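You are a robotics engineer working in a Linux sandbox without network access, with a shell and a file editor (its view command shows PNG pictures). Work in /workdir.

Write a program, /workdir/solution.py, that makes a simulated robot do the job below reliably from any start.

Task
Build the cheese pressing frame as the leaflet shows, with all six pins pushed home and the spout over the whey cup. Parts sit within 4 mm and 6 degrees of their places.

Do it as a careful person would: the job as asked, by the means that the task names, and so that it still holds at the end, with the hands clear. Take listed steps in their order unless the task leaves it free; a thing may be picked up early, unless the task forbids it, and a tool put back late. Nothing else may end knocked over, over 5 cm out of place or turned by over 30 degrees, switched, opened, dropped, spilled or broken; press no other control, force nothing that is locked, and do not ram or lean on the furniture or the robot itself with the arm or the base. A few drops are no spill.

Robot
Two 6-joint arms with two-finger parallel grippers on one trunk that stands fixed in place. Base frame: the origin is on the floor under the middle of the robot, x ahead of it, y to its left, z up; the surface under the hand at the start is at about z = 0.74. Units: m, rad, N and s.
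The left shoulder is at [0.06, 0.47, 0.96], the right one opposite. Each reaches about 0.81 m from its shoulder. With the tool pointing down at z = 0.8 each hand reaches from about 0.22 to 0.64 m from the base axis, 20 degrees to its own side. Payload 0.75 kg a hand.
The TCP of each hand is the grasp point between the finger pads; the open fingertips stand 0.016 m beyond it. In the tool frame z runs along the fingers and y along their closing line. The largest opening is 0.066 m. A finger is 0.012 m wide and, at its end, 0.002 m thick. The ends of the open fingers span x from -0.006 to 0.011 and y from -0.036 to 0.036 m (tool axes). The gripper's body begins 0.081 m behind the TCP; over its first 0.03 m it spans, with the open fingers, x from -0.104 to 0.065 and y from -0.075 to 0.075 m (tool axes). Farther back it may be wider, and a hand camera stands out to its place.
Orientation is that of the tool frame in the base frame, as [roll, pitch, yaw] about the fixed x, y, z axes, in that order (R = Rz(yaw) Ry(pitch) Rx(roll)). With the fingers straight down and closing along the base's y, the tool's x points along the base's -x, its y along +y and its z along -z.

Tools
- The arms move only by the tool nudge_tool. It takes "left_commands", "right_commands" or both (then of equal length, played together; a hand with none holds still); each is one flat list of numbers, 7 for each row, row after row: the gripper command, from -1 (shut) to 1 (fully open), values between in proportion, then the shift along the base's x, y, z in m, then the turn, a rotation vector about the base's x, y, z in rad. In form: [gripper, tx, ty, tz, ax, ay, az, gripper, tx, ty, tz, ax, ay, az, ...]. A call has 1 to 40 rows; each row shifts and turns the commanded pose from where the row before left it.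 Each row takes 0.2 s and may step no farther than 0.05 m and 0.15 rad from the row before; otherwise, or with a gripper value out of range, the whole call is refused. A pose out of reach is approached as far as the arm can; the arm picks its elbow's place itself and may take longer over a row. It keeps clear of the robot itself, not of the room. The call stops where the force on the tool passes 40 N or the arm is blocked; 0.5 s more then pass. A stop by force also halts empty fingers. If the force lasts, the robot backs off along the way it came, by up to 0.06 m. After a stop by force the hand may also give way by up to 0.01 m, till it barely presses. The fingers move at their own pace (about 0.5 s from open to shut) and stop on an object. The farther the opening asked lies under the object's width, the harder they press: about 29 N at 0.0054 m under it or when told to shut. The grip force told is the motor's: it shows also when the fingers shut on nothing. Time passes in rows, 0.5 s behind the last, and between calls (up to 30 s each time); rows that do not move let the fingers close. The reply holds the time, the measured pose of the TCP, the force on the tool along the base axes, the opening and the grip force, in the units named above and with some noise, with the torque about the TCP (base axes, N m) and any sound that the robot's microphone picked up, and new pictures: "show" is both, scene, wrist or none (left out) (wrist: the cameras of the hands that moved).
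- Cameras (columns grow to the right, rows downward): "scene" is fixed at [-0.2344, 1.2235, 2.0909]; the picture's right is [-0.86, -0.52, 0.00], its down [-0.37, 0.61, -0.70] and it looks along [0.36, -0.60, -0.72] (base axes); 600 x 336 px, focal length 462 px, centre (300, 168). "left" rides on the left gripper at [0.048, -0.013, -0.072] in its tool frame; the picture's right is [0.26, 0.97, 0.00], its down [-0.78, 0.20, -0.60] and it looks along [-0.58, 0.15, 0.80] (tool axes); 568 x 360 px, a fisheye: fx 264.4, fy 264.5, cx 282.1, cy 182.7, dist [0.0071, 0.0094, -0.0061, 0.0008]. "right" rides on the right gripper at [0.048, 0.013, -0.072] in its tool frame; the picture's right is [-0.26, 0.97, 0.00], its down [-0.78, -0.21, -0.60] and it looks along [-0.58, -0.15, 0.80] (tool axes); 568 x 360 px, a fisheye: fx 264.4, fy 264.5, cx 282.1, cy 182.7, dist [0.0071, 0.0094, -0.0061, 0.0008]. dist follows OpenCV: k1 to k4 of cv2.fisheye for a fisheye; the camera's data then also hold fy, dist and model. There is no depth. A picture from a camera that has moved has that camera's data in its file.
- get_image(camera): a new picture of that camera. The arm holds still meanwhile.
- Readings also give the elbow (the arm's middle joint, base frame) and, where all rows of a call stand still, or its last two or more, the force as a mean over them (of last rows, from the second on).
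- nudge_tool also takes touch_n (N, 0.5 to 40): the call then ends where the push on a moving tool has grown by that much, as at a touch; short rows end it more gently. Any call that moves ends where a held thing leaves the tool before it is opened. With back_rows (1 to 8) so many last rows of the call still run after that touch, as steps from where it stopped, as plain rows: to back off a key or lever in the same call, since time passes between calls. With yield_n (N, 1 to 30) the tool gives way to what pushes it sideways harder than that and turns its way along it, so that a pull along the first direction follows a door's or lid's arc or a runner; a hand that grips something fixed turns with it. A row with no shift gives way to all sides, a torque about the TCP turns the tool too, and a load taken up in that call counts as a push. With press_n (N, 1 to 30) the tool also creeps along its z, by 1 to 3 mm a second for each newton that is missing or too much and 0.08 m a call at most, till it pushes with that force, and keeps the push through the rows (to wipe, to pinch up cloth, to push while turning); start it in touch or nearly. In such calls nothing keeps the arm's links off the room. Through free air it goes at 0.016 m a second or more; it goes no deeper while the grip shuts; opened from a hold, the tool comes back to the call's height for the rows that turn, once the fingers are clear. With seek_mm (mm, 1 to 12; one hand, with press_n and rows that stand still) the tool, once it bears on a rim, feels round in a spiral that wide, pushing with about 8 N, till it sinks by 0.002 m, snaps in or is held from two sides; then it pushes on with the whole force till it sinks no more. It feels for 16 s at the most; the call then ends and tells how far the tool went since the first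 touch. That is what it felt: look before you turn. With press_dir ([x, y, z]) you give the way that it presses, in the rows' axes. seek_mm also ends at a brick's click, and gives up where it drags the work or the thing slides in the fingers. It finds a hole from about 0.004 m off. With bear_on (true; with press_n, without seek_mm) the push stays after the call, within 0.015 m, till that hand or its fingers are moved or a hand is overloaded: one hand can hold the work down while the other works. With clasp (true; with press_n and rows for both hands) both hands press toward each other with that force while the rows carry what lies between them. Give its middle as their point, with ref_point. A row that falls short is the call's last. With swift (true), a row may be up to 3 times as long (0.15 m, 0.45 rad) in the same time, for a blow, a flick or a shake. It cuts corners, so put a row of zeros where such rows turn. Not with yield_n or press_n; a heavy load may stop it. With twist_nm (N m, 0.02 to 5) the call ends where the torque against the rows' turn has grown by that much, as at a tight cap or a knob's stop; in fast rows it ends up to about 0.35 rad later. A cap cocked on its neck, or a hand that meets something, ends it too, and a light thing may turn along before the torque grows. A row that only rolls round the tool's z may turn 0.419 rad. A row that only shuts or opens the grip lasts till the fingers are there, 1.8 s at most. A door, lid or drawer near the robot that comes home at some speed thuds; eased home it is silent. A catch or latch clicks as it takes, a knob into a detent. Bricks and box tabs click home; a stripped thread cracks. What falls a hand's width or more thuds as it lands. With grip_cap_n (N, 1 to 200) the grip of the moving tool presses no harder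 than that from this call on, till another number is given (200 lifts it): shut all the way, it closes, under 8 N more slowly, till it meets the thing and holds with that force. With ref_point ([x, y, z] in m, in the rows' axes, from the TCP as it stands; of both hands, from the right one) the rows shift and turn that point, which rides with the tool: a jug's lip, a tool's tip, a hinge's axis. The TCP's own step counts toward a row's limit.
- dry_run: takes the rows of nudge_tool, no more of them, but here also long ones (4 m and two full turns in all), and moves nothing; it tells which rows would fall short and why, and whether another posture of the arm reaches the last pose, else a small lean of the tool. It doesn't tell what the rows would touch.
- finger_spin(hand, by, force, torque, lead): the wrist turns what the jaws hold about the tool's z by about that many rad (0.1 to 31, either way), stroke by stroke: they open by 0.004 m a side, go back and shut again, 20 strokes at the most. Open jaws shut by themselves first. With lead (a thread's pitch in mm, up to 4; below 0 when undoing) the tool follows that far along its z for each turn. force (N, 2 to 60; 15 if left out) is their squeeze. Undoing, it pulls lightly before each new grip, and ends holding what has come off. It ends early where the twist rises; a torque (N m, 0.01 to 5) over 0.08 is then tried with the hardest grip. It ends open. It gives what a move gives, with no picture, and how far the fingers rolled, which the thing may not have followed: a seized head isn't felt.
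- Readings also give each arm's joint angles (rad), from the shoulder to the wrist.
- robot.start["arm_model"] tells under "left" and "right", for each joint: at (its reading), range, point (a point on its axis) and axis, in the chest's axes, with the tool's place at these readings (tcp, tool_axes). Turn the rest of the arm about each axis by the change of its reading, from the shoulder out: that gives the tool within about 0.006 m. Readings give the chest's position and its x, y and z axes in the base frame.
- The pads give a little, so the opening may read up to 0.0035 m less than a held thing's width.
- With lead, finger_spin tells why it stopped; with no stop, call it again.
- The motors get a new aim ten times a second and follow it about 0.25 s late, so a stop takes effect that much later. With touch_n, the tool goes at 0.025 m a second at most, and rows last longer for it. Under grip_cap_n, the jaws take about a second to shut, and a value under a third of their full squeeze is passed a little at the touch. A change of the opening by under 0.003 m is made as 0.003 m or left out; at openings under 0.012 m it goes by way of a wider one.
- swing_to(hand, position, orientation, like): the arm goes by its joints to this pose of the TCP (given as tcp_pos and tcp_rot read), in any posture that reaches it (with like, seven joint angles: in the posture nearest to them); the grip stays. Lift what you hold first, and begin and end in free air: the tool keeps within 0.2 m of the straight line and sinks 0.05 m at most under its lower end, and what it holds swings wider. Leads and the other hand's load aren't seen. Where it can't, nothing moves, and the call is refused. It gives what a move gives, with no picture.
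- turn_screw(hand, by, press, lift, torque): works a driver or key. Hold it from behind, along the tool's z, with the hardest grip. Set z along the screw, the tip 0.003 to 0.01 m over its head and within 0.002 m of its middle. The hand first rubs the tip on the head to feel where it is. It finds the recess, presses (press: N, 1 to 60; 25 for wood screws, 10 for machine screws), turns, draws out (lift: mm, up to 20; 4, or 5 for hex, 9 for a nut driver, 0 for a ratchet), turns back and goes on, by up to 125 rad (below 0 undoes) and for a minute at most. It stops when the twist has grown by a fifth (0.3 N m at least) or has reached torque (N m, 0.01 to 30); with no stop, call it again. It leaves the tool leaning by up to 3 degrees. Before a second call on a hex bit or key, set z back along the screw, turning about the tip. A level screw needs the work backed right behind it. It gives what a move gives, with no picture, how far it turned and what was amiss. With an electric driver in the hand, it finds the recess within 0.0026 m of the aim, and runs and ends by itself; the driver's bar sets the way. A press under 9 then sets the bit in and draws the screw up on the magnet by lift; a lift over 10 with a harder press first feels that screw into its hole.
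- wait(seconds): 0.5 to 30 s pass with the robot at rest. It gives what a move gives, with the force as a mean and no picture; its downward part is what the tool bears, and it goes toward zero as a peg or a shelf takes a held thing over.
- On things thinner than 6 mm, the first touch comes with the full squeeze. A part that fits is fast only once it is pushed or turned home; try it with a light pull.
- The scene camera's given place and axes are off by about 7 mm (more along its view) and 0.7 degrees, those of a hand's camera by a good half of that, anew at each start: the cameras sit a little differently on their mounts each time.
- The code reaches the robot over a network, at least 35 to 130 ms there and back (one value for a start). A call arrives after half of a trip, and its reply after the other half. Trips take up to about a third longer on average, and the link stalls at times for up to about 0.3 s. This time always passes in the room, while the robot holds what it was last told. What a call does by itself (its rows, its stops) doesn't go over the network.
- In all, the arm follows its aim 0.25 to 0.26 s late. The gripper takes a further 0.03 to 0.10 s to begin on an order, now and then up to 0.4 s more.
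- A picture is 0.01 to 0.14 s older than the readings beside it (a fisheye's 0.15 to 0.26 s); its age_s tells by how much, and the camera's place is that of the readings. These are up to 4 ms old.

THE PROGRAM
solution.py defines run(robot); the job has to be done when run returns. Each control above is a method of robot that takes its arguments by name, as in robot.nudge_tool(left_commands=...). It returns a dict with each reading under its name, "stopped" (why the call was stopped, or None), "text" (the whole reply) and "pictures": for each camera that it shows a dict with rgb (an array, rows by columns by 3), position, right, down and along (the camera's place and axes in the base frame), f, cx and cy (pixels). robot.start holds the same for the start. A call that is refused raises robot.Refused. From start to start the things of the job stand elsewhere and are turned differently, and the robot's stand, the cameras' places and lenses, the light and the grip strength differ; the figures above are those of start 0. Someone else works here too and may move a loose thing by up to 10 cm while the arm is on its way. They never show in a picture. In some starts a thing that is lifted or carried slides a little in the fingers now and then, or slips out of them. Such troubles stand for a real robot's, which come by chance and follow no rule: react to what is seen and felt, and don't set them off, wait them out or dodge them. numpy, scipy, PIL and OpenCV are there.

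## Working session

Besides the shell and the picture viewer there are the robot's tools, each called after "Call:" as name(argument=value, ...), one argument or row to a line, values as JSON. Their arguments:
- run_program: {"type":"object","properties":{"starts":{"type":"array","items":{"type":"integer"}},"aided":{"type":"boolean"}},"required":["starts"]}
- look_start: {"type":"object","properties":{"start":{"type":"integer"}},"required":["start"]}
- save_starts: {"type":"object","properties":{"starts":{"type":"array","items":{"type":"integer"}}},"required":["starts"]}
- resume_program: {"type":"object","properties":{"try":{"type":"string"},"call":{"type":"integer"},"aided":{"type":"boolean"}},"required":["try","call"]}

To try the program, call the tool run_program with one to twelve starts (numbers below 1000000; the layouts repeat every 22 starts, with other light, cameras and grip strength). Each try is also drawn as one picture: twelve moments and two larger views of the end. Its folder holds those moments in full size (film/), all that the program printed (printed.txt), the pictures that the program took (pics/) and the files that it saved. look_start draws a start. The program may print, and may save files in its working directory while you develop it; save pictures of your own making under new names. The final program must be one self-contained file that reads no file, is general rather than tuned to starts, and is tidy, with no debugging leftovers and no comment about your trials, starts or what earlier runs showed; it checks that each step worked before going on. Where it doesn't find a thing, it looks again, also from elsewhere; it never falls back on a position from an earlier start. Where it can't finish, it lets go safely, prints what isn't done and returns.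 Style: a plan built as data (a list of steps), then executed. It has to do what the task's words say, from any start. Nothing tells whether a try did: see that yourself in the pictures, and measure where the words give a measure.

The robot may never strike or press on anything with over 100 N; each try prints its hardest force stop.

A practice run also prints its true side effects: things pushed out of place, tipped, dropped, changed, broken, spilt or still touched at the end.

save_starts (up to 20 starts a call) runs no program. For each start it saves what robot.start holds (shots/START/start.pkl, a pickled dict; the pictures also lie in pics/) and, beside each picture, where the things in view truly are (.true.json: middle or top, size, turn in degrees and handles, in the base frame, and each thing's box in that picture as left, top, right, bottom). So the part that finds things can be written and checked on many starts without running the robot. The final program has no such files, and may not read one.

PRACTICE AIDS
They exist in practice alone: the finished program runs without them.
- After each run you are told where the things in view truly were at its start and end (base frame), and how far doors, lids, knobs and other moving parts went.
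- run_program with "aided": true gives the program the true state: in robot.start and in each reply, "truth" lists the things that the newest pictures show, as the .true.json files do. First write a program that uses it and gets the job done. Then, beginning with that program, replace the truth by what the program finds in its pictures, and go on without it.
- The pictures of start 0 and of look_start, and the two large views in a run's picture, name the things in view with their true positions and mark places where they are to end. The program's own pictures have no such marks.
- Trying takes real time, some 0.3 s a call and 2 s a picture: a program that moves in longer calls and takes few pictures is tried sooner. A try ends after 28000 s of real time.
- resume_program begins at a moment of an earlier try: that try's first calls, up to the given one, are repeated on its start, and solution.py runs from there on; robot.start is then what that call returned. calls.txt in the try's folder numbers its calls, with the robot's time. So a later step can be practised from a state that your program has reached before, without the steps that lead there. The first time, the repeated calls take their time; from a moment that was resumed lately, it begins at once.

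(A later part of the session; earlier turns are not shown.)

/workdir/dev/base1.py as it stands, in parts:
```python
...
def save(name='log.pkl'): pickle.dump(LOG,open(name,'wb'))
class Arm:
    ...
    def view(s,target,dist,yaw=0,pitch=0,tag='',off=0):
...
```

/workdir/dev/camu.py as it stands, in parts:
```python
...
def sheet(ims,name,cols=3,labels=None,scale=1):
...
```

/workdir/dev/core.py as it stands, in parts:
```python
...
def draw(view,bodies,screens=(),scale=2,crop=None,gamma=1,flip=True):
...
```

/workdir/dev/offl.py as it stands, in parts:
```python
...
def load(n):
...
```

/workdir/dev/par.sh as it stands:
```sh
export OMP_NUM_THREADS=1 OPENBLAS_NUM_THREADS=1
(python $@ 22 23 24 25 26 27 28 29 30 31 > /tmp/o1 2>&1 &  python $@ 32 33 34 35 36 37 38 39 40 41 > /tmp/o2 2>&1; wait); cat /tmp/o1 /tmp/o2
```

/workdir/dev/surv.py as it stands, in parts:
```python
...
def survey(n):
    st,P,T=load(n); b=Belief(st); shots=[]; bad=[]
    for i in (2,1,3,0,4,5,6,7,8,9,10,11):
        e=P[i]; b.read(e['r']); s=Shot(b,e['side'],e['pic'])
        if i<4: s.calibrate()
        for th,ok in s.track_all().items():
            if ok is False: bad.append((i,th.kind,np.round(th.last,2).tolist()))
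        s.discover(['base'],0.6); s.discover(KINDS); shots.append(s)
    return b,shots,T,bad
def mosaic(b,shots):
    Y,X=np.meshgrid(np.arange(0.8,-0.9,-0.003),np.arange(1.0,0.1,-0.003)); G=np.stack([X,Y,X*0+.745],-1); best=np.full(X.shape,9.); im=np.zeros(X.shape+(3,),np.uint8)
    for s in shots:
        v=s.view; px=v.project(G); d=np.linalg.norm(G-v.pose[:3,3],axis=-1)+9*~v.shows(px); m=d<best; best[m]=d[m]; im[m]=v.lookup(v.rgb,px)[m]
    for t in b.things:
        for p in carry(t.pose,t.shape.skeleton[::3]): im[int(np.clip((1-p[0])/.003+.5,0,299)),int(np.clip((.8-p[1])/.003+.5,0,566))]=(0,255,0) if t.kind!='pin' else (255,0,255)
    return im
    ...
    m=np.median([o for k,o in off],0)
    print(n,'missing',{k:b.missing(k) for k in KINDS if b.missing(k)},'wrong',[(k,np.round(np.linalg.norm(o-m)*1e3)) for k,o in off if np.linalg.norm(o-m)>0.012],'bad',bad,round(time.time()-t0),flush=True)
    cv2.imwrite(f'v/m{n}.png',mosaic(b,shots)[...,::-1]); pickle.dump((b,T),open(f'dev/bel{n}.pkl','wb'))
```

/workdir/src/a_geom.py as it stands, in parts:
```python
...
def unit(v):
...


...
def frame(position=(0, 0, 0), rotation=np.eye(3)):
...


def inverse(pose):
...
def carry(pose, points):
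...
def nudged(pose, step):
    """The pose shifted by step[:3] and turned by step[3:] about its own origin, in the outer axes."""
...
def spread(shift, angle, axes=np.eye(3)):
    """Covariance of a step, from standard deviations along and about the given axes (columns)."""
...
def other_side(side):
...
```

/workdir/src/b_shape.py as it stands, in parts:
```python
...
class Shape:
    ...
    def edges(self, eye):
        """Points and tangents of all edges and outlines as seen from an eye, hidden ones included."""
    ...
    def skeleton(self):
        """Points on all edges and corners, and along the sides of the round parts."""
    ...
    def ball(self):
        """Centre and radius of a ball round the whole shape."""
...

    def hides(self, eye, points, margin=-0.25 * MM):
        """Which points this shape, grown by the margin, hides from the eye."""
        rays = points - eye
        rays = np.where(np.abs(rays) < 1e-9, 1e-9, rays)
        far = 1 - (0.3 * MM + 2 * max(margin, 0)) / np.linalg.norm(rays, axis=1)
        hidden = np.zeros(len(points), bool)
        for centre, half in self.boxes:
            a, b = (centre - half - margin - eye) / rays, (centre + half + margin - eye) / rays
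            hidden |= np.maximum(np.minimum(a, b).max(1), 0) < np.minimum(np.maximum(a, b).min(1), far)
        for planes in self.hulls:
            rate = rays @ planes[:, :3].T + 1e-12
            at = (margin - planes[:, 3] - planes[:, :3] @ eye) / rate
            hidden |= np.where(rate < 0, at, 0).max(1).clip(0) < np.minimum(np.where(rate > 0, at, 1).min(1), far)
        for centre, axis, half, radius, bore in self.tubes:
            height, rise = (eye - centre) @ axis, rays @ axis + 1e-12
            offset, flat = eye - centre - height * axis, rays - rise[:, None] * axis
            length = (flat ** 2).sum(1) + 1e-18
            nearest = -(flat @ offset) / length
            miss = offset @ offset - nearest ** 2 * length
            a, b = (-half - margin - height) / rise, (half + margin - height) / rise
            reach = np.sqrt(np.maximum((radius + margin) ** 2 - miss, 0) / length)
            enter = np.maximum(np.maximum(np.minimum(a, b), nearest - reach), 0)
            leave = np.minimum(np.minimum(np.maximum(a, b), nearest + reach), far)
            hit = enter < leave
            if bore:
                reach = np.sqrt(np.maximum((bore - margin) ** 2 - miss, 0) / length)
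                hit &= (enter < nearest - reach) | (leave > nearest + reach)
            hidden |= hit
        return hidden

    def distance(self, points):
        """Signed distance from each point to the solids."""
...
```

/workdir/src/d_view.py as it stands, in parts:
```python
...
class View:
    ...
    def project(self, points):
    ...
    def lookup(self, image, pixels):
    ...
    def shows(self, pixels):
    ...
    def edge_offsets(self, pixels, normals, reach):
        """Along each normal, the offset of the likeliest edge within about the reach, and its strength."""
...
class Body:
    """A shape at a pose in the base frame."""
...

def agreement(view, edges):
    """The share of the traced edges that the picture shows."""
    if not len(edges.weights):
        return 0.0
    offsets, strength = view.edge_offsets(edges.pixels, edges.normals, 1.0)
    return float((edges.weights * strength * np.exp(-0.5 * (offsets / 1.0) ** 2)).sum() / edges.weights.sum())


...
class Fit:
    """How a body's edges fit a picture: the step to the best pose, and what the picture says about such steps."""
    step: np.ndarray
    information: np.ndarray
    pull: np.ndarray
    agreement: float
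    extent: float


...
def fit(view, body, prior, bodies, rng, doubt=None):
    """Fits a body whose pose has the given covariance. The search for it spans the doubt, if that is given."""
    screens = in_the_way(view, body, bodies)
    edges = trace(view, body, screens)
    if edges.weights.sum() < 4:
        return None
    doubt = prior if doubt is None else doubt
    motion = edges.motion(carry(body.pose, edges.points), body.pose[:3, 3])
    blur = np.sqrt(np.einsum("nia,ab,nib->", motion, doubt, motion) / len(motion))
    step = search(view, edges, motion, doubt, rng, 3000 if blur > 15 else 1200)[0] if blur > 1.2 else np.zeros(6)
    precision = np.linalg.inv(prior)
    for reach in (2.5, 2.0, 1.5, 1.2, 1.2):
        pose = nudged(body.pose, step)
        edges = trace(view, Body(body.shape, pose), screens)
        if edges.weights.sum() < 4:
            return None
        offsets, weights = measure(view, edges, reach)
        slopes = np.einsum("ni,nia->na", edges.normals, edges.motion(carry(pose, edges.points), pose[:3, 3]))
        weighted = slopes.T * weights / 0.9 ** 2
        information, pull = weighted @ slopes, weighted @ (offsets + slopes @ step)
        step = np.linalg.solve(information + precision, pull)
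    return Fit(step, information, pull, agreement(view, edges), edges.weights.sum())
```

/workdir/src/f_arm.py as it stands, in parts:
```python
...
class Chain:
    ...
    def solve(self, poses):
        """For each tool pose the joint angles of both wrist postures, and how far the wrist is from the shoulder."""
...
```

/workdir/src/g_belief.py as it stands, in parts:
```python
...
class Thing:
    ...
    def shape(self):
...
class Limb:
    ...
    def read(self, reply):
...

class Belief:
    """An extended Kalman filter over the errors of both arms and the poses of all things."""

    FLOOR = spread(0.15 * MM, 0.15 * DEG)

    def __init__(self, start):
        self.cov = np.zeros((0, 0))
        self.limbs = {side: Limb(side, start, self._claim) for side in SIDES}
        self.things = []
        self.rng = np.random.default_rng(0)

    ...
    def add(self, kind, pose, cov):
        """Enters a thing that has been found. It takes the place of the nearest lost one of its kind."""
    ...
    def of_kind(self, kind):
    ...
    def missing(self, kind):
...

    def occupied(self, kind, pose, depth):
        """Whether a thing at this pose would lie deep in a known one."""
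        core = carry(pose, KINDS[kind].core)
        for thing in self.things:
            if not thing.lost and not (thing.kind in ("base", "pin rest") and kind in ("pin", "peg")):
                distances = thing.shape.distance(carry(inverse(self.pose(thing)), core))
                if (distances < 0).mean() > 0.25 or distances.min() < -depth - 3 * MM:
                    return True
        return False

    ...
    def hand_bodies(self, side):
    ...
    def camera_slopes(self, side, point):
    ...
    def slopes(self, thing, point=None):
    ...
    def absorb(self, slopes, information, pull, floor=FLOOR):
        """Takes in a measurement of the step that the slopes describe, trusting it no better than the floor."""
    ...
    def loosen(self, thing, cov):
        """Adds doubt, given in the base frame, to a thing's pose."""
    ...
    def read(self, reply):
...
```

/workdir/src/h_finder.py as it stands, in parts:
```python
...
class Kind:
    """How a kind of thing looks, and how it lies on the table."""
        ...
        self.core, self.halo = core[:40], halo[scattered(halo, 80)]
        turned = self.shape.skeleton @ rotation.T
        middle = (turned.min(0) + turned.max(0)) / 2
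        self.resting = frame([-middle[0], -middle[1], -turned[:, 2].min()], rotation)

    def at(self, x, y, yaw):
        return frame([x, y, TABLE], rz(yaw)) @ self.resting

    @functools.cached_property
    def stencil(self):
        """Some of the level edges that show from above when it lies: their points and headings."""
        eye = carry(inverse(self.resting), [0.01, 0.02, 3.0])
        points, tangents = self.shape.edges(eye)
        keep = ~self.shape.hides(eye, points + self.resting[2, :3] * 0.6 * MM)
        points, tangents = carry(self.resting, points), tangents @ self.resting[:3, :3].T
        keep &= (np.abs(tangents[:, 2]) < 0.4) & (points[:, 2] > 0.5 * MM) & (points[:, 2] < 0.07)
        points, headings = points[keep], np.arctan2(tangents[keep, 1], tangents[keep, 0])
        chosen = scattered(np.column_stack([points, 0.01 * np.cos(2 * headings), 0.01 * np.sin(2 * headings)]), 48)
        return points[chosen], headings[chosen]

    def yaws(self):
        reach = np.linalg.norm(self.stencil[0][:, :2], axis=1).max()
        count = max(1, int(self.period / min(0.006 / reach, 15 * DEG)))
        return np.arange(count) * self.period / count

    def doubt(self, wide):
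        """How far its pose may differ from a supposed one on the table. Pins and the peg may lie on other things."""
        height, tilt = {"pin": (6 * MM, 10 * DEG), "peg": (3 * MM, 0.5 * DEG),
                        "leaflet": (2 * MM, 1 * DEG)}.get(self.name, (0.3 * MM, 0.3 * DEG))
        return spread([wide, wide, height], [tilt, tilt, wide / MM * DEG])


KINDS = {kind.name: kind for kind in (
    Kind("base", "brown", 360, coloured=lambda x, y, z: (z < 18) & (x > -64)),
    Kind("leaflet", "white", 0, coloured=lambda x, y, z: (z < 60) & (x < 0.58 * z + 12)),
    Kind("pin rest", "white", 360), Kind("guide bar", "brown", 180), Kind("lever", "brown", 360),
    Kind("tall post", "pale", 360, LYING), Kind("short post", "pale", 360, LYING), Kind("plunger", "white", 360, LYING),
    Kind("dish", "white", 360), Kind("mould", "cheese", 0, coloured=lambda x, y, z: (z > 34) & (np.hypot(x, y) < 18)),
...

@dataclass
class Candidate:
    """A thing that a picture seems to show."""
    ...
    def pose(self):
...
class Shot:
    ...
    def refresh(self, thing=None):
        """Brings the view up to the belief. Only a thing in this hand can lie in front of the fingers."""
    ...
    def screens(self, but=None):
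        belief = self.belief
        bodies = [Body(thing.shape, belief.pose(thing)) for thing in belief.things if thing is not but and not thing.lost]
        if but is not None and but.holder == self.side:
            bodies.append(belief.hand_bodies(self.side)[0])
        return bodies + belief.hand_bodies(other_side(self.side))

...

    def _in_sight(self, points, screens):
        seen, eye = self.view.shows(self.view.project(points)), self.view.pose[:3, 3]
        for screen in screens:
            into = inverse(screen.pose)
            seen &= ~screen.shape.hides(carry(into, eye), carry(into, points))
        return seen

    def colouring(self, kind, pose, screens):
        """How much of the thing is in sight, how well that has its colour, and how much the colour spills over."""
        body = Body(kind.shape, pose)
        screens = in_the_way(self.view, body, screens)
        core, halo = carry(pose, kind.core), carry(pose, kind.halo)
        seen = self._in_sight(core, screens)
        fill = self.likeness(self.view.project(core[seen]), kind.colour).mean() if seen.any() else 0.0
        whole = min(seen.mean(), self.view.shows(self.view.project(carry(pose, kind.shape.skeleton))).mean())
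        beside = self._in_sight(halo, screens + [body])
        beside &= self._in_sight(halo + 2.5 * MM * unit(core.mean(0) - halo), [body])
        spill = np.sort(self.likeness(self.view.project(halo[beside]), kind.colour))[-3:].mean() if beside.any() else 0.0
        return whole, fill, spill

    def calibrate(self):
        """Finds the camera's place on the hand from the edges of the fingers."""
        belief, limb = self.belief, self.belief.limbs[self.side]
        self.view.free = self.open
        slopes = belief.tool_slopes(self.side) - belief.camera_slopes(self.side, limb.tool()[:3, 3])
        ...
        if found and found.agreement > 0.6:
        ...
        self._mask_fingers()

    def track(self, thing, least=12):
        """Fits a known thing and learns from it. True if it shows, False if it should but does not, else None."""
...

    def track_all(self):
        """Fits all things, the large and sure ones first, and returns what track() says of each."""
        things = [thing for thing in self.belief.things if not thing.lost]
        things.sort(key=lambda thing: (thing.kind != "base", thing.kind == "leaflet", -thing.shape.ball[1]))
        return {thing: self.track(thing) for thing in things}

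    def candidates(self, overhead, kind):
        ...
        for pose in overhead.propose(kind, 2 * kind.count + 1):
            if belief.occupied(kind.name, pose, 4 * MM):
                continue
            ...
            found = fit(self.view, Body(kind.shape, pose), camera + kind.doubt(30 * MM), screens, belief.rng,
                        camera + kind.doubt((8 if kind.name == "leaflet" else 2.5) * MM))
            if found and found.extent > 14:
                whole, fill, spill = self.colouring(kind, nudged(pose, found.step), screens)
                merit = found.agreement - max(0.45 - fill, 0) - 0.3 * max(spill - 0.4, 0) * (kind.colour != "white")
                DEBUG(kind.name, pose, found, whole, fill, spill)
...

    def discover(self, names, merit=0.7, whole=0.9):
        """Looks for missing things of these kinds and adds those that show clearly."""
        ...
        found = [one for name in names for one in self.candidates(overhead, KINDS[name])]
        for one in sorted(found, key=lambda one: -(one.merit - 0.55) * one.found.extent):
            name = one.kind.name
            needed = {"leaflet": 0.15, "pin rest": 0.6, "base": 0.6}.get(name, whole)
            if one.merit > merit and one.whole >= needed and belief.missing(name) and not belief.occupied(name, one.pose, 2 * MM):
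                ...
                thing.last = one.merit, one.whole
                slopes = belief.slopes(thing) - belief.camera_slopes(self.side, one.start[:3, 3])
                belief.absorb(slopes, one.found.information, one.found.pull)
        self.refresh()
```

View /workdir/v/a.png

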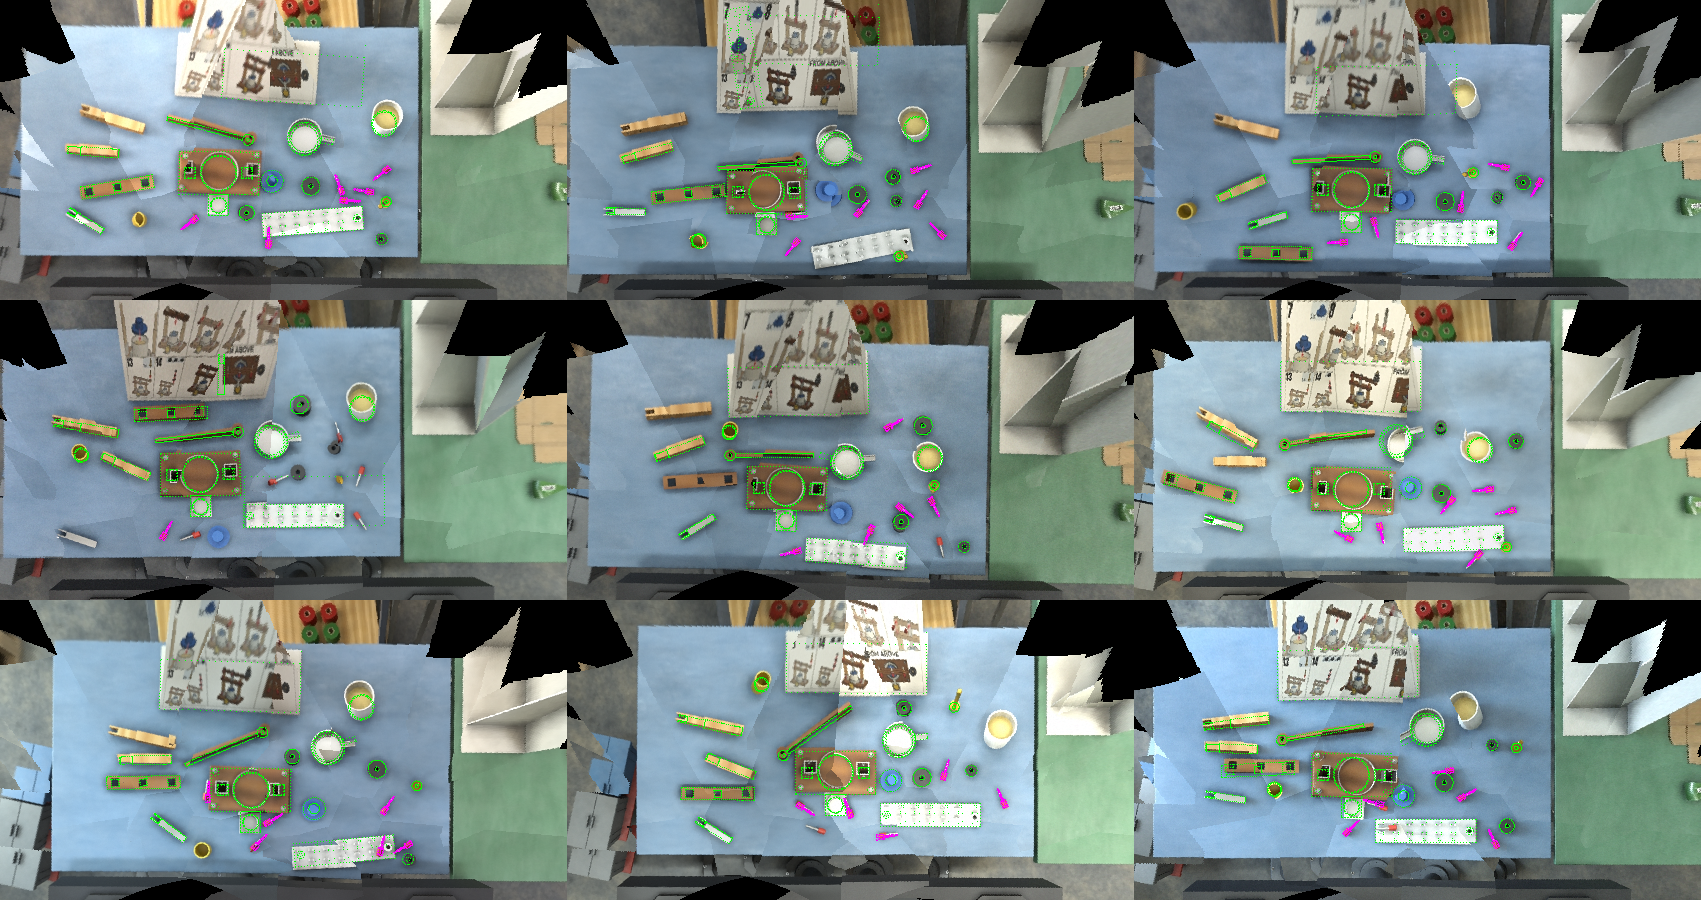

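```bash
cd /workdir; python - <<'E'
p='/workdir/src/h_finder.py'; s=open(p).read()
s=s.replace('''    def _in_sight(self, points, screens):
        seen, eye = self.view.shows(self.view.project(points)), self.view.pose[:3, 3]
        for screen in screens:
            into = inverse(screen.pose)
            seen &= ~screen.shape.hides(carry(into, eye), carry(into, points))
        return seen
''','''    def _in_sight(self, points, screens, margin=0.0):
        seen, eye = self.view.shows(self.view.project(points)), self.view.pose[:3, 3]
        for screen in screens:
            into = inverse(screen.pose)
            seen &= ~screen.shape.hides(carry(into, eye), carry(into, points), margin)
        return seen
''')
s=s.replace('''        beside = self._in_sight(halo, screens + [body])
        beside &= self._in_sight(halo + 2.5 * MM * unit(core.mean(0) - halo), [body])
''','''        beside = self._in_sight(2 * halo - self.view.pose[:3, 3], screens + [body], 3 * MM)
''')
s=s.replace(''' - 0.3 * max(spill - 0.4, 0) * (kind.colour != "white")''',''' - 0.25 * max(spill - 0.4, 0) * (kind.name not in ("pin rest", "base"))''')
s=s.replace('''camera + kind.doubt((8 if kind.name == "leaflet" else 2.5) * MM))''','''camera + kind.doubt(2.5 * MM))''')
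s=s.replace('''{"leaflet": 0.15, "pin rest": 0.6, "base": 0.6}.get(name, whole)''','''0.6 if name in ("base", "pin rest") else whole''')
s=s.replace('''    Kind("leaflet", "white", 0, coloured=lambda x, y, z: (z < 60) & (x < 0.58 * z + 12)),
''','')
s=s.replace('''(3 * MM, 0.5 * DEG),
                        "leaflet": (2 * MM, 1 * DEG)}''','''(3 * MM, 0.5 * DEG)}''')
s=s.replace('thing.kind == "leaflet", ','')
s=s.replace('12, 76','12, 56')
s=s.replace('''        return bodies + belief.hand_bodies(other_side(self.side))''','''        return bodies + belief.hand_bodies(other_side(self.side)) + belief.table.fixtures''')
s=s.replace('''    def calibrate(self):''','''    def map_table(self):
        """Notes where the picture shows the bare table."""
        table = self.belief.table
        self.refresh()
        pixels = self.view.project(table.grid)
        warmth, greenness, lightness = self.view.lookup(self.tones, pixels).transpose(2, 0, 1)
        near = self.view.shows(pixels) & (np.linalg.norm(table.grid - self.view.pose[:3, 3], axis=2) < 0.6)
        table.seen |= near
        table.bare |= near & (warmth < -0.13) & (np.abs(greenness - 0.02) < 0.08) & (lightness > -0.4)
        for base in self.belief.of_kind("base"):
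            table.place_fixtures(base.pose[:3, 3])

    def calibrate(self):''')
open(p,'w').write(s)
p='/workdir/src/g_belief.py'; s=open(p).read()
s=s.replace('''class Belief:''','''class Table:
    """A map of where the bare table top has been seen, and the fixtures that follow from it."""

    CELL = 5 * MM

    def __init__(self):
        self.xs, self.ys = np.arange(0.08, 1.1, self.CELL), np.arange(-0.9, 0.9, self.CELL)
        self.grid = np.stack(np.meshgrid(self.xs, self.ys, [TABLE], indexing="ij"), -1)[:, :, 0]
        self.seen, self.bare = (np.zeros(self.grid.shape[:2], bool) for _ in range(2))
        self.fixtures = []

    def place_fixtures(self, base):
        """The leaflet's stand is the gap in the table top behind the base."""
        evidence = np.where(self.bare, 1, -0.6 * self.seen).astype(np.float32)
        stand = np.ones((26, 92), np.float32)
        stand[4:, 4:-4] = -1
        scores = cv2.filter2D(evidence, -1, stand, anchor=(46, 4), borderType=cv2.BORDER_CONSTANT)
        offset = self.grid - base
        scores[(np.abs(offset[..., 0] - 0.24) > 0.1) | (np.abs(offset[..., 1]) > 0.22)] = -np.inf
        corner = self.grid[np.unravel_index(np.argmax(scores), scores.shape)]
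        self.fixtures = [Body(SHAPES["leaflet"], frame(corner))]


class Belief:''')
s=s.replace('''        self.things = []
''','''        self.things, self.table = [], Table()
''')
s=s.replace('''        for thing in self.things:
            if not thing.lost and not (thing.kind in ("base", "pin rest") and kind in ("pin", "peg")):
                distances = thing.shape.distance(carry(inverse(self.pose(thing)), core))
                if (distances < 0).mean() > 0.25 or distances.min() < -depth - 3 * MM:
                    return True
        return False''','''        bodies = [Body(thing.shape, self.pose(thing)) for thing in self.things
                  if not thing.lost and not (thing.kind in ("base", "pin rest") and kind in ("pin", "peg"))]
        for body in bodies + self.table.fixtures:
            distances = body.shape.distance(carry(inverse(body.pose), core))
            if (distances < 0).mean() > 0.25 or distances.min() < -depth - 3 * MM:
                return True
        return False''')
open(p,'w').write(s)
p='/workdir/dev/surv.py'; s=open(p).read()
s=s.replace("s.discover(['base'],0.6); s.discover(KINDS)","s.discover(['base'],0.6); s.map_table(); s.discover(KINDS); s.drift=b.limbs[s.side].drift*[1e3,1e3,1e3,57,57,57]")
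s=s.replace("for t in b.things:\n        for p","for t in b.things+b.table.fixtures:\n        for p").replace("if t.kind!='pin'","if t.shape is not SHAPES['pin']").replace("np.round(np.linalg.norm(o-m)*1e3)","int(np.linalg.norm(o-m)*1e3)").replace(">0.012]",">0.017]")
s=s.replace("    cv2.imwrite","    np.save(f'/tmp/drift{n}.npy',[s.drift for s in shots]); cv2.imwrite")
open(p,'w').write(s)
E
bash dev/par.sh dev/surv.py | cut -c1-250; python -c "
import numpy as np
d=np.array([np.load(f'/tmp/drift{n}.npy') for n in range(22,42)]); print(np.round(np.sqrt((d**2).mean((0,1))),2), np.round(abs(d).max((0,1)),2))"
```

```text
22 missing {} wrong [] bad [] 14
23 missing {} wrong [] bad [(3, 'middling weight', [0.32, 40.54, 0.95, 0.47, 0.93]), (5, 'middling weight', [0.8, 54.91, 1.0, 0.72, 53.44])] 13
24 missing {'tall post': 1} wrong [('short post', 84)] bad [(0, 'pin', [0.41, 22.25, 1.0, 0.15, 0.13]), (0, 'pin', [0.51, 24.31, 0.95, 0.29, 0.46]), (5, 'pin', [0.55, 39.52, 1.0, 0.86, 0.15])] 13
25 missing {'pin': 1} wrong [] bad [] 12
26 missing {} wrong [] bad [] 11
27 missing {} wrong [] bad [] 13
28 missing {'tall post': 1} wrong [] bad [(3, 'peg', [0.33, 31.85, 1.0, 0.29, 1.81]), (3, 'large weight', [0.3, 57.48, 1.0, 0.59, 0.26]), (0, 'pin', [0.35, 35.42, 1.0, 0.49, 0.38]), (0, 'small weight', [0.42, 30.66, 1.0, 0.85, 0.13]), (5, 'peg', [0.5
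29 missing {'mould': 1} wrong [('short post', 180), ('tall post', 191)] bad [] 11
30 missing {} wrong [] bad [(11, 'pin', [0.53, 40.4, 1.0, 0.84, 1.39])] 11
31 missing {} wrong [] bad [] 16
32 missing {} wrong [] bad [(3, 'middling weight', [0.34, 44.95, 0.7, 0.45, 0.21]), (0, 'middling weight', [0.32, 47.34, 0.78, 0.68, 0.15]), (7, 'pin', [0.5, 29.53, 1.0, 0.61, 1.04])] 11
33 missing {} wrong [] bad [(4, 'short post', [0.06, 97.74, 1.0, 0.76, 0.16]), (9, 'small weight', [0.14, 34.42, 1.0, 0.55, 0.02]), (11, 'pin', [0.31, 36.05, 1.0, 0.57, 0.02]), (11, 'pin', [0.51, 25.69, 0.71, 0.85, 0.05]), (11, 'small weight', [0.27,
34 missing {'pin': 1} wrong [('short post', 65), ('tall post', 94)] bad [(9, 'peg', [0.52, 38.59, 1.0, 0.62, 0.45]), (11, 'peg', [0.31, 38.74, 1.0, 0.48, 0.52])] 12
35 missing {} wrong [('lever', 21), ('pin', 18)] bad [(3, 'cup', [0.34, 37.13, 0.95, 0.13, 0.8]), (0, 'base', [0.88, 388.76, 0.8, 0.74, 44.99]), (0, 'cup', [0.45, 81.75, 1.0, 0.32, 2.6])] 14
36 missing {} wrong [] bad [] 15
37 missing {'tall post': 1, 'mould': 1} wrong [('short post', 110)] bad [(7, 'large weight', [0.91, 59.3, 1.0, 0.15, 4.03])] 15
38 missing {} wrong [('dish', 26)] bad [(1, 'dish', [0.46, 69.55, 0.86, 0.54, 1.04]), (3, 'dish', [0.4, 121.61, 1.0, 0.71, 0.32]), (0, 'dish', [0.54, 74.21, 1.0, 0.54, 0.58]), (11, 'peg', [0.21, 42.33, 1.0, 0.44, 0.02]), (11, 'pin', [0.42, 25.38, 1.0
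39 missing {} wrong [('lever', 33)] bad [(11, 'pin', [0.5, 33.93, 1.0, 0.6, 0.13])] 10
40 missing {'short post': 1} wrong [('lever', 28)] bad [(3, 'pin', [0.53, 41.49, 1.0, 0.84, 4.44])] 13
41 missing {} wrong [('short post', 88), ('tall post', 99)] bad [] 13
[0.52 0.6  0.61 0.13 0.12 0.11] [1.96 2.33 1.93 0.48 0.41 0.55]
```

```bash
cd /workdir; cat > dev/t.py <<'E'
from surv import *
O=(2,1,3,0,4,5,6,7,8,9,10,11); ims=[]
for n,I in ((33,(4,9,11)),(28,(3,0)),(35,(0,)),(41,(4,)),(29,(4,)),(39,(2,))):
    b,shots,T,bad=survey(n)
    for i in I:
        s=shots[O.index(i)]; B=[Body(t.shape,t.pose) for t in b.things]+b.table.fixtures; ims.append(draw(s.view,B,B,scale=1))
sheet(ims,'v/a.png',3)
E
python dev/t.py
```

```text
(no output)
```

View /workdir/v/a.png

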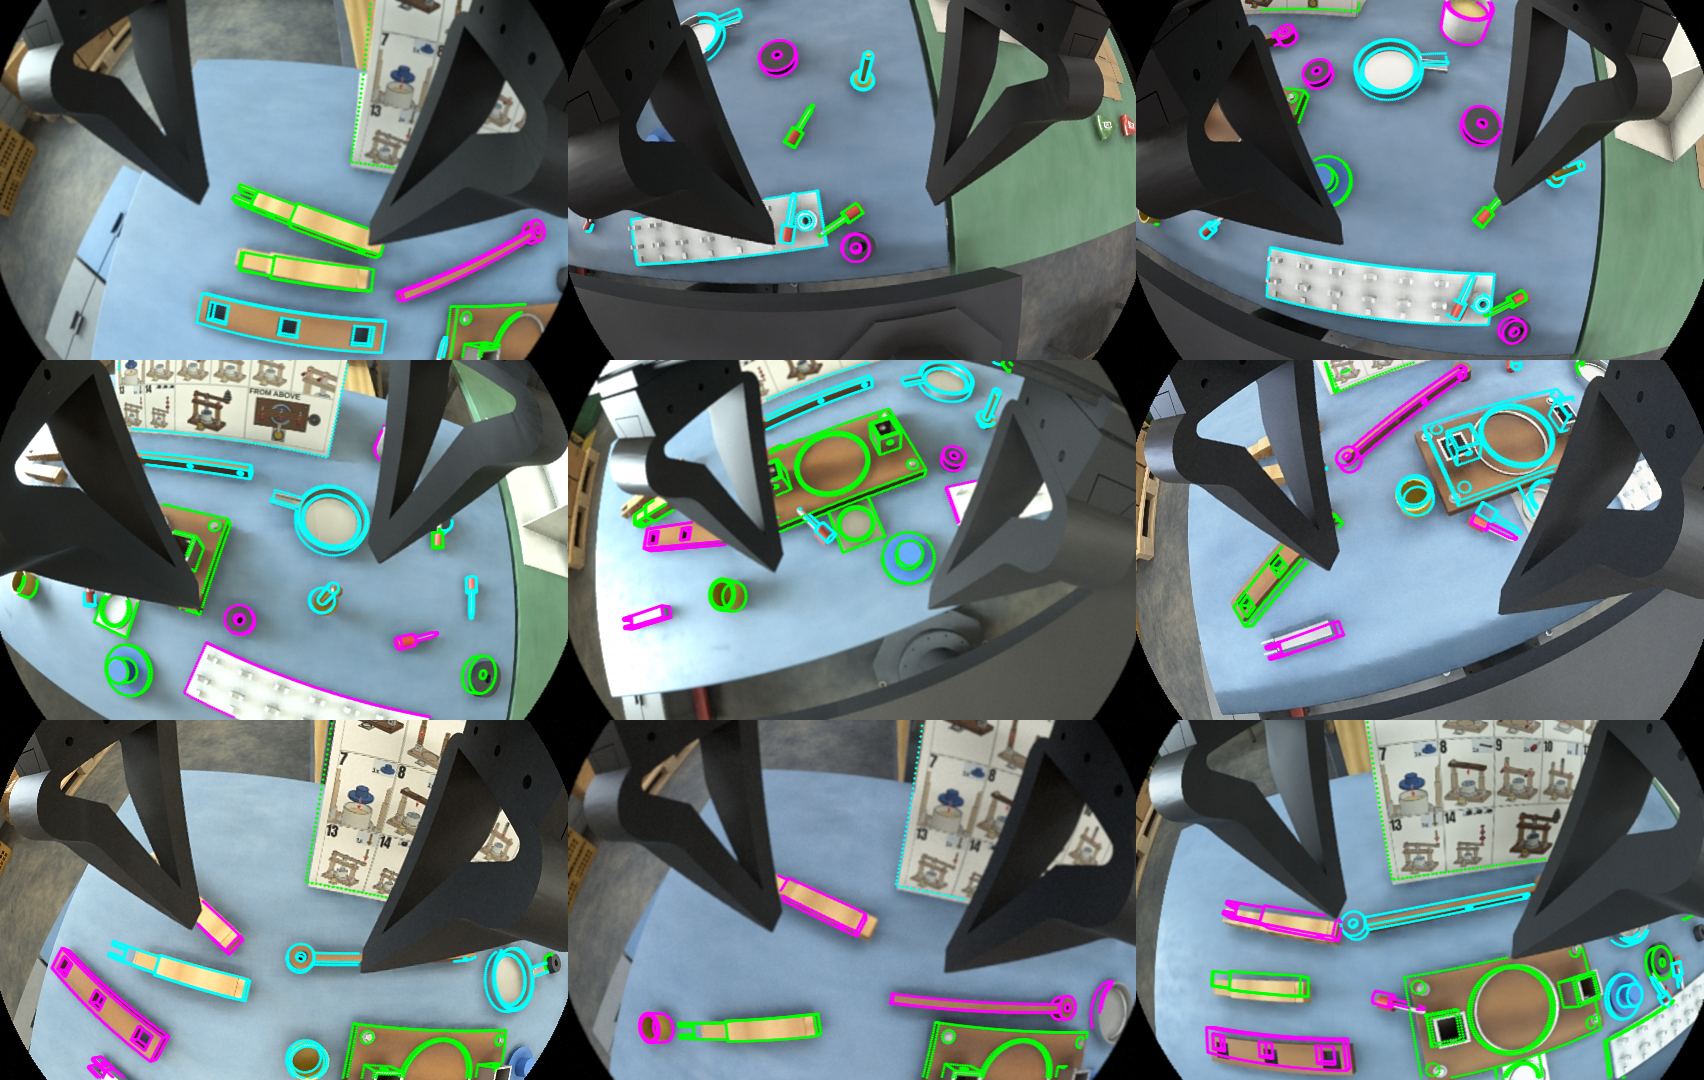

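```bash
cd /workdir; python - <<'E'
p='/workdir/src/d_view.py'; s=open(p).read()
i=s.index('def agreement('); j=s.index('@dataclass\nclass Fit')
s=s[:i]+'''def agreement(view, edges, sections):
    """The share of the traced edges that the picture shows: over all, and in the worst section of the body."""
    offsets, strength = view.edge_offsets(edges.pixels, edges.normals, 1.0)
    shown = edges.weights * strength * np.exp(-0.5 * offsets ** 2)
    section = np.linalg.norm(edges.points[:, None] - sections, axis=2).argmin(1)
    share = shown.sum() / edges.weights.sum()
    return share, ((np.bincount(section, shown) + 1.5 * share) / (np.bincount(section, edges.weights) + 1.5)).min()


'''+s[j:]
s=s.replace('''    agreement: float
    extent''','''    agreement: float
    weakest: float
    extent''').replace('agreement(view, edges), edges','*agreement(view, edges, body.shape.sections), edges')
open(p,'w').write(s)
p='/workdir/src/b_shape.py'; s=open(p).read()
s=s.replace('''    def hides(self, eye''','''    @functools.cached_property
    def sections(self):
        """The middles of a few sections along the shape's length."""
        low, high = self.skeleton.min(0), self.skeleton.max(0)
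        length = (high - low) * (np.arange(3) == np.argmax(high - low))
        count = int(np.clip(length.max() / 0.024, 2, 9))
        return (low + high) / 2 + ((np.arange(count) + 0.5) / count - 0.5)[:, None] * length

    def hides(self, eye''')
open(p,'w').write(s)
p='/workdir/src/h_finder.py'; s=open(p).read()
i=s.index('    def track(self'); j=s.index('    def track_all')
s=s[:i]+'''    def learn(self, thing, found):
        belief, origin = self.belief, self.belief.pose(thing)[:3, 3]
        floor = 0.05 * MM + 0.0012 * np.linalg.norm(origin - self.view.pose[:3, 3])
        belief.absorb(belief.slopes(thing) - belief.camera_slopes(self.side, origin), found.information, found.pull,
                      spread(floor, floor / thing.shape.ball[1]))
        thing.sightings += 1

    def track(self, thing):
        """Fits a known thing and learns from it. True if it shows, False if it should but does not, else None."""
        belief, pose, kind = self.belief, self.belief.pose(thing), KINDS[thing.kind]
        self.refresh(thing)
        prior = belief.doubt(belief.slopes(thing) - belief.camera_slopes(self.side, pose[:3, 3]))
        screens, whole = self.screens(thing), 0
        for slack in (0, kind.doubt(4 * MM))[:1 if thing.holder or thing.fitted or thing.kind == "base" else 2]:
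            found = fit(self.view, Body(thing.shape, pose), prior + slack, screens, belief.rng)
            if found is None or found.extent < 12:
                return None
            whole, fill, _ = self.colouring(kind, nudged(pose, found.step), screens)
            surprise = found.step @ np.linalg.solve(prior + slack, found.step)
            thing.last = found.agreement, found.weakest, found.extent, whole, fill, surprise
            if found.agreement > 0.58 and found.weakest > 0.3 and surprise < 40 and (fill > 0.12 or whole < 0.3):
                belief.loosen(thing, np.zeros((6, 6)) + slack)
                self.learn(thing, found)
                return True
            if whole < 0.8:
                return None
        return False

'''+s[j:]
s=s.replace("merit = found.agreement - max(0.45 - fill, 0)","merit = found.agreement - max(0.62 - found.weakest, 0) - max(0.45 - fill, 0)")
s=s.replace('''                slopes = belief.slopes(thing) - belief.camera_slopes(self.side, one.start[:3, 3])
                belief.absorb(slopes, one.found.information, one.found.pull)
''','''                self.learn(thing, one.found)
''')
s=s.replace("merit=0.7, whole=0.9","merit=0.66, whole=0.96")
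open(p,'w').write(s)
p='/workdir/dev/surv.py'; s=open(p).read()
s=s.replace("s.discover(['base'],0.6)","s.discover(['base'],0.5)")
open(p,'w').write(s)
E
bash dev/par.sh dev/surv.py | cut -c1-250
```

```text
22 missing {'tall post': 1} wrong [] bad [] 16
23 missing {} wrong [] bad [] 14
24 missing {'tall post': 1} wrong [('short post', 86)] bad [] 13
25 missing {'pin': 1} wrong [] bad [] 12
26 missing {} wrong [('dish', 23)] bad [] 12
27 missing {} wrong [] bad [] 13
28 missing {'tall post': 1} wrong [] bad [] 13
29 missing {'tall post': 1, 'mould': 1} wrong [] bad [] 13
30 missing {} wrong [] bad [] 11
31 missing {'tall post': 1} wrong [] bad [] 16
32 missing {'short post': 1} wrong [] bad [] 14
33 missing {'dish': 1} wrong [] bad [] 14
34 missing {'tall post': 1, 'pin': 1} wrong [('short post', 65)] bad [] 13
35 missing {} wrong [] bad [(1, 'pin', [0.44, 0.4, 31.42, 1.0, 0.02, 7.75])] 16
36 missing {'tall post': 1} wrong [] bad [] 14
37 missing {'mould': 1} wrong [] bad [] 14
38 missing {} wrong [] bad [] 15
39 missing {} wrong [] bad [] 10
40 missing {'short post': 1} wrong [] bad [] 13
41 missing {'tall post': 1} wrong [('short post', 86)] bad [] 14
```

```bash
cd /workdir; python - <<'E'
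p='/workdir/src/h_finder.py'; s=open(p).read()
i=s.index('        for one in sorted(found')
s=s[:i]+'''        claimed = []
        for one in sorted(found, key=lambda one: -(one.merit - 0.5) * one.found.extent):
            name = one.kind.name
            if one.merit < merit - 0.08 or not belief.missing(name) or belief.occupied(name, one.pose, claimed):
                continue
            if one.merit > merit and one.whole >= (0.6 if name in ("base", "pin rest") else whole):
                thing = belief.add(name, one.start, one.kind.doubt(30 * MM))
                thing.last = one.merit, one.whole
                self.learn(thing, one.found)
            else:
                claimed.append(Body(one.kind.shape, one.pose))
                belief.hints.append(one)
        self.refresh()
'''
s=s.replace("belief.occupied(kind.name, pose, 4 * MM)","belief.occupied(kind.name, pose)")
open(p,'w').write(s)
p='/workdir/src/g_belief.py'; s=open(p).read()
s=s.replace("def occupied(self, kind, pose, depth):","def occupied(self, kind, pose, others=()):").replace("bodies + self.table.fixtures:","bodies + self.table.fixtures + list(others):").replace("-depth - 3 * MM","-6 * MM")
s=s.replace("self.things, self.table = [], Table()","self.things, self.hints, self.table = [], [], Table()")
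open(p,'w').write(s)
p='/workdir/dev/surv.py'; s=open(p).read()
s=s.replace("{k:b.missing(k) for k in KINDS if b.missing(k)}","{k:(b.missing(k),[(round(float(h.merit),2),round(float(h.whole),2)) for h in b.hints if h.kind.name==k and not b.occupied(k,h.pose)]) for k in KINDS if b.missing(k)}").replace("pickle.dump((b,T)","b.hints=[]; pickle.dump((b,T)")
open(p,'w').write(s)
E
cat > dev/t.py <<'E'
from surv import *
O=(2,1,3,0,4,5,6,7,8,9,10,11); ims=[]
for n,I in ((26,(3,)),(33,(3,)),(25,(3,9)),(34,(2,9)),(24,(2,4)),(40,(4,))):
    b,shots,T,bad=survey(n)
    for i in I:
        s=shots[O.index(i)]; B=[Body(t.shape,t.pose) for t in b.things]+b.table.fixtures; ims.append(draw(s.view,B,B,scale=1))
sheet(ims,'v/a.png',3)
E
bash dev/par.sh dev/surv.py | cut -c1-250 | grep -v "missing {} wrong \[\] bad \[\]"; python dev/t.py
```

```text
22 missing {'tall post': (1, [(0.84, 0.92)])} wrong [] bad [] 16
24 missing {'tall post': (1, [])} wrong [('short post', 86)] bad [] 14
25 missing {'pin': (1, [(0.89, 0.86), (0.83, 0.38), (0.91, 0.57)])} wrong [] bad [] 13
26 missing {} wrong [('dish', 24)] bad [] 13
28 missing {'tall post': (1, [])} wrong [] bad [] 13
29 missing {'tall post': (1, [(0.79, 0.9), (0.79, 0.72), (0.81, 0.62)]), 'mould': (1, [(0.85, 0.72), (0.89, 0.68), (0.91, 0.73)])} wrong [] bad [] 13
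31 missing {'tall post': (1, [(0.84, 0.8), (0.83, 0.91)]), 'pin': (1, [(0.8, 0.85)])} wrong [] bad [] 17
32 missing {'short post': (1, [(0.89, 0.93), (0.68, 0.57)])} wrong [] bad [] 15
33 missing {'dish': (1, [(0.84, 0.69), (0.66, 1.0)])} wrong [] bad [] 14
34 missing {'tall post': (1, []), 'pin': (1, [(0.88, 0.4), (0.92, 0.88)])} wrong [('short post', 65)] bad [] 14
35 missing {} wrong [] bad [(1, 'pin', [0.44, 0.4, 31.42, 1.0, 0.02, 7.75])] 16
36 missing {'tall post': (1, [(0.82, 0.93), (0.74, 0.83)])} wrong [] bad [] 15
37 missing {'mould': (1, [(0.93, 0.71), (0.88, 0.73)])} wrong [] bad [] 14
40 missing {'short post': (1, [])} wrong [] bad [] 12
41 missing {'tall post': (1, [])} wrong [('short post', 86)] bad [] 14
```

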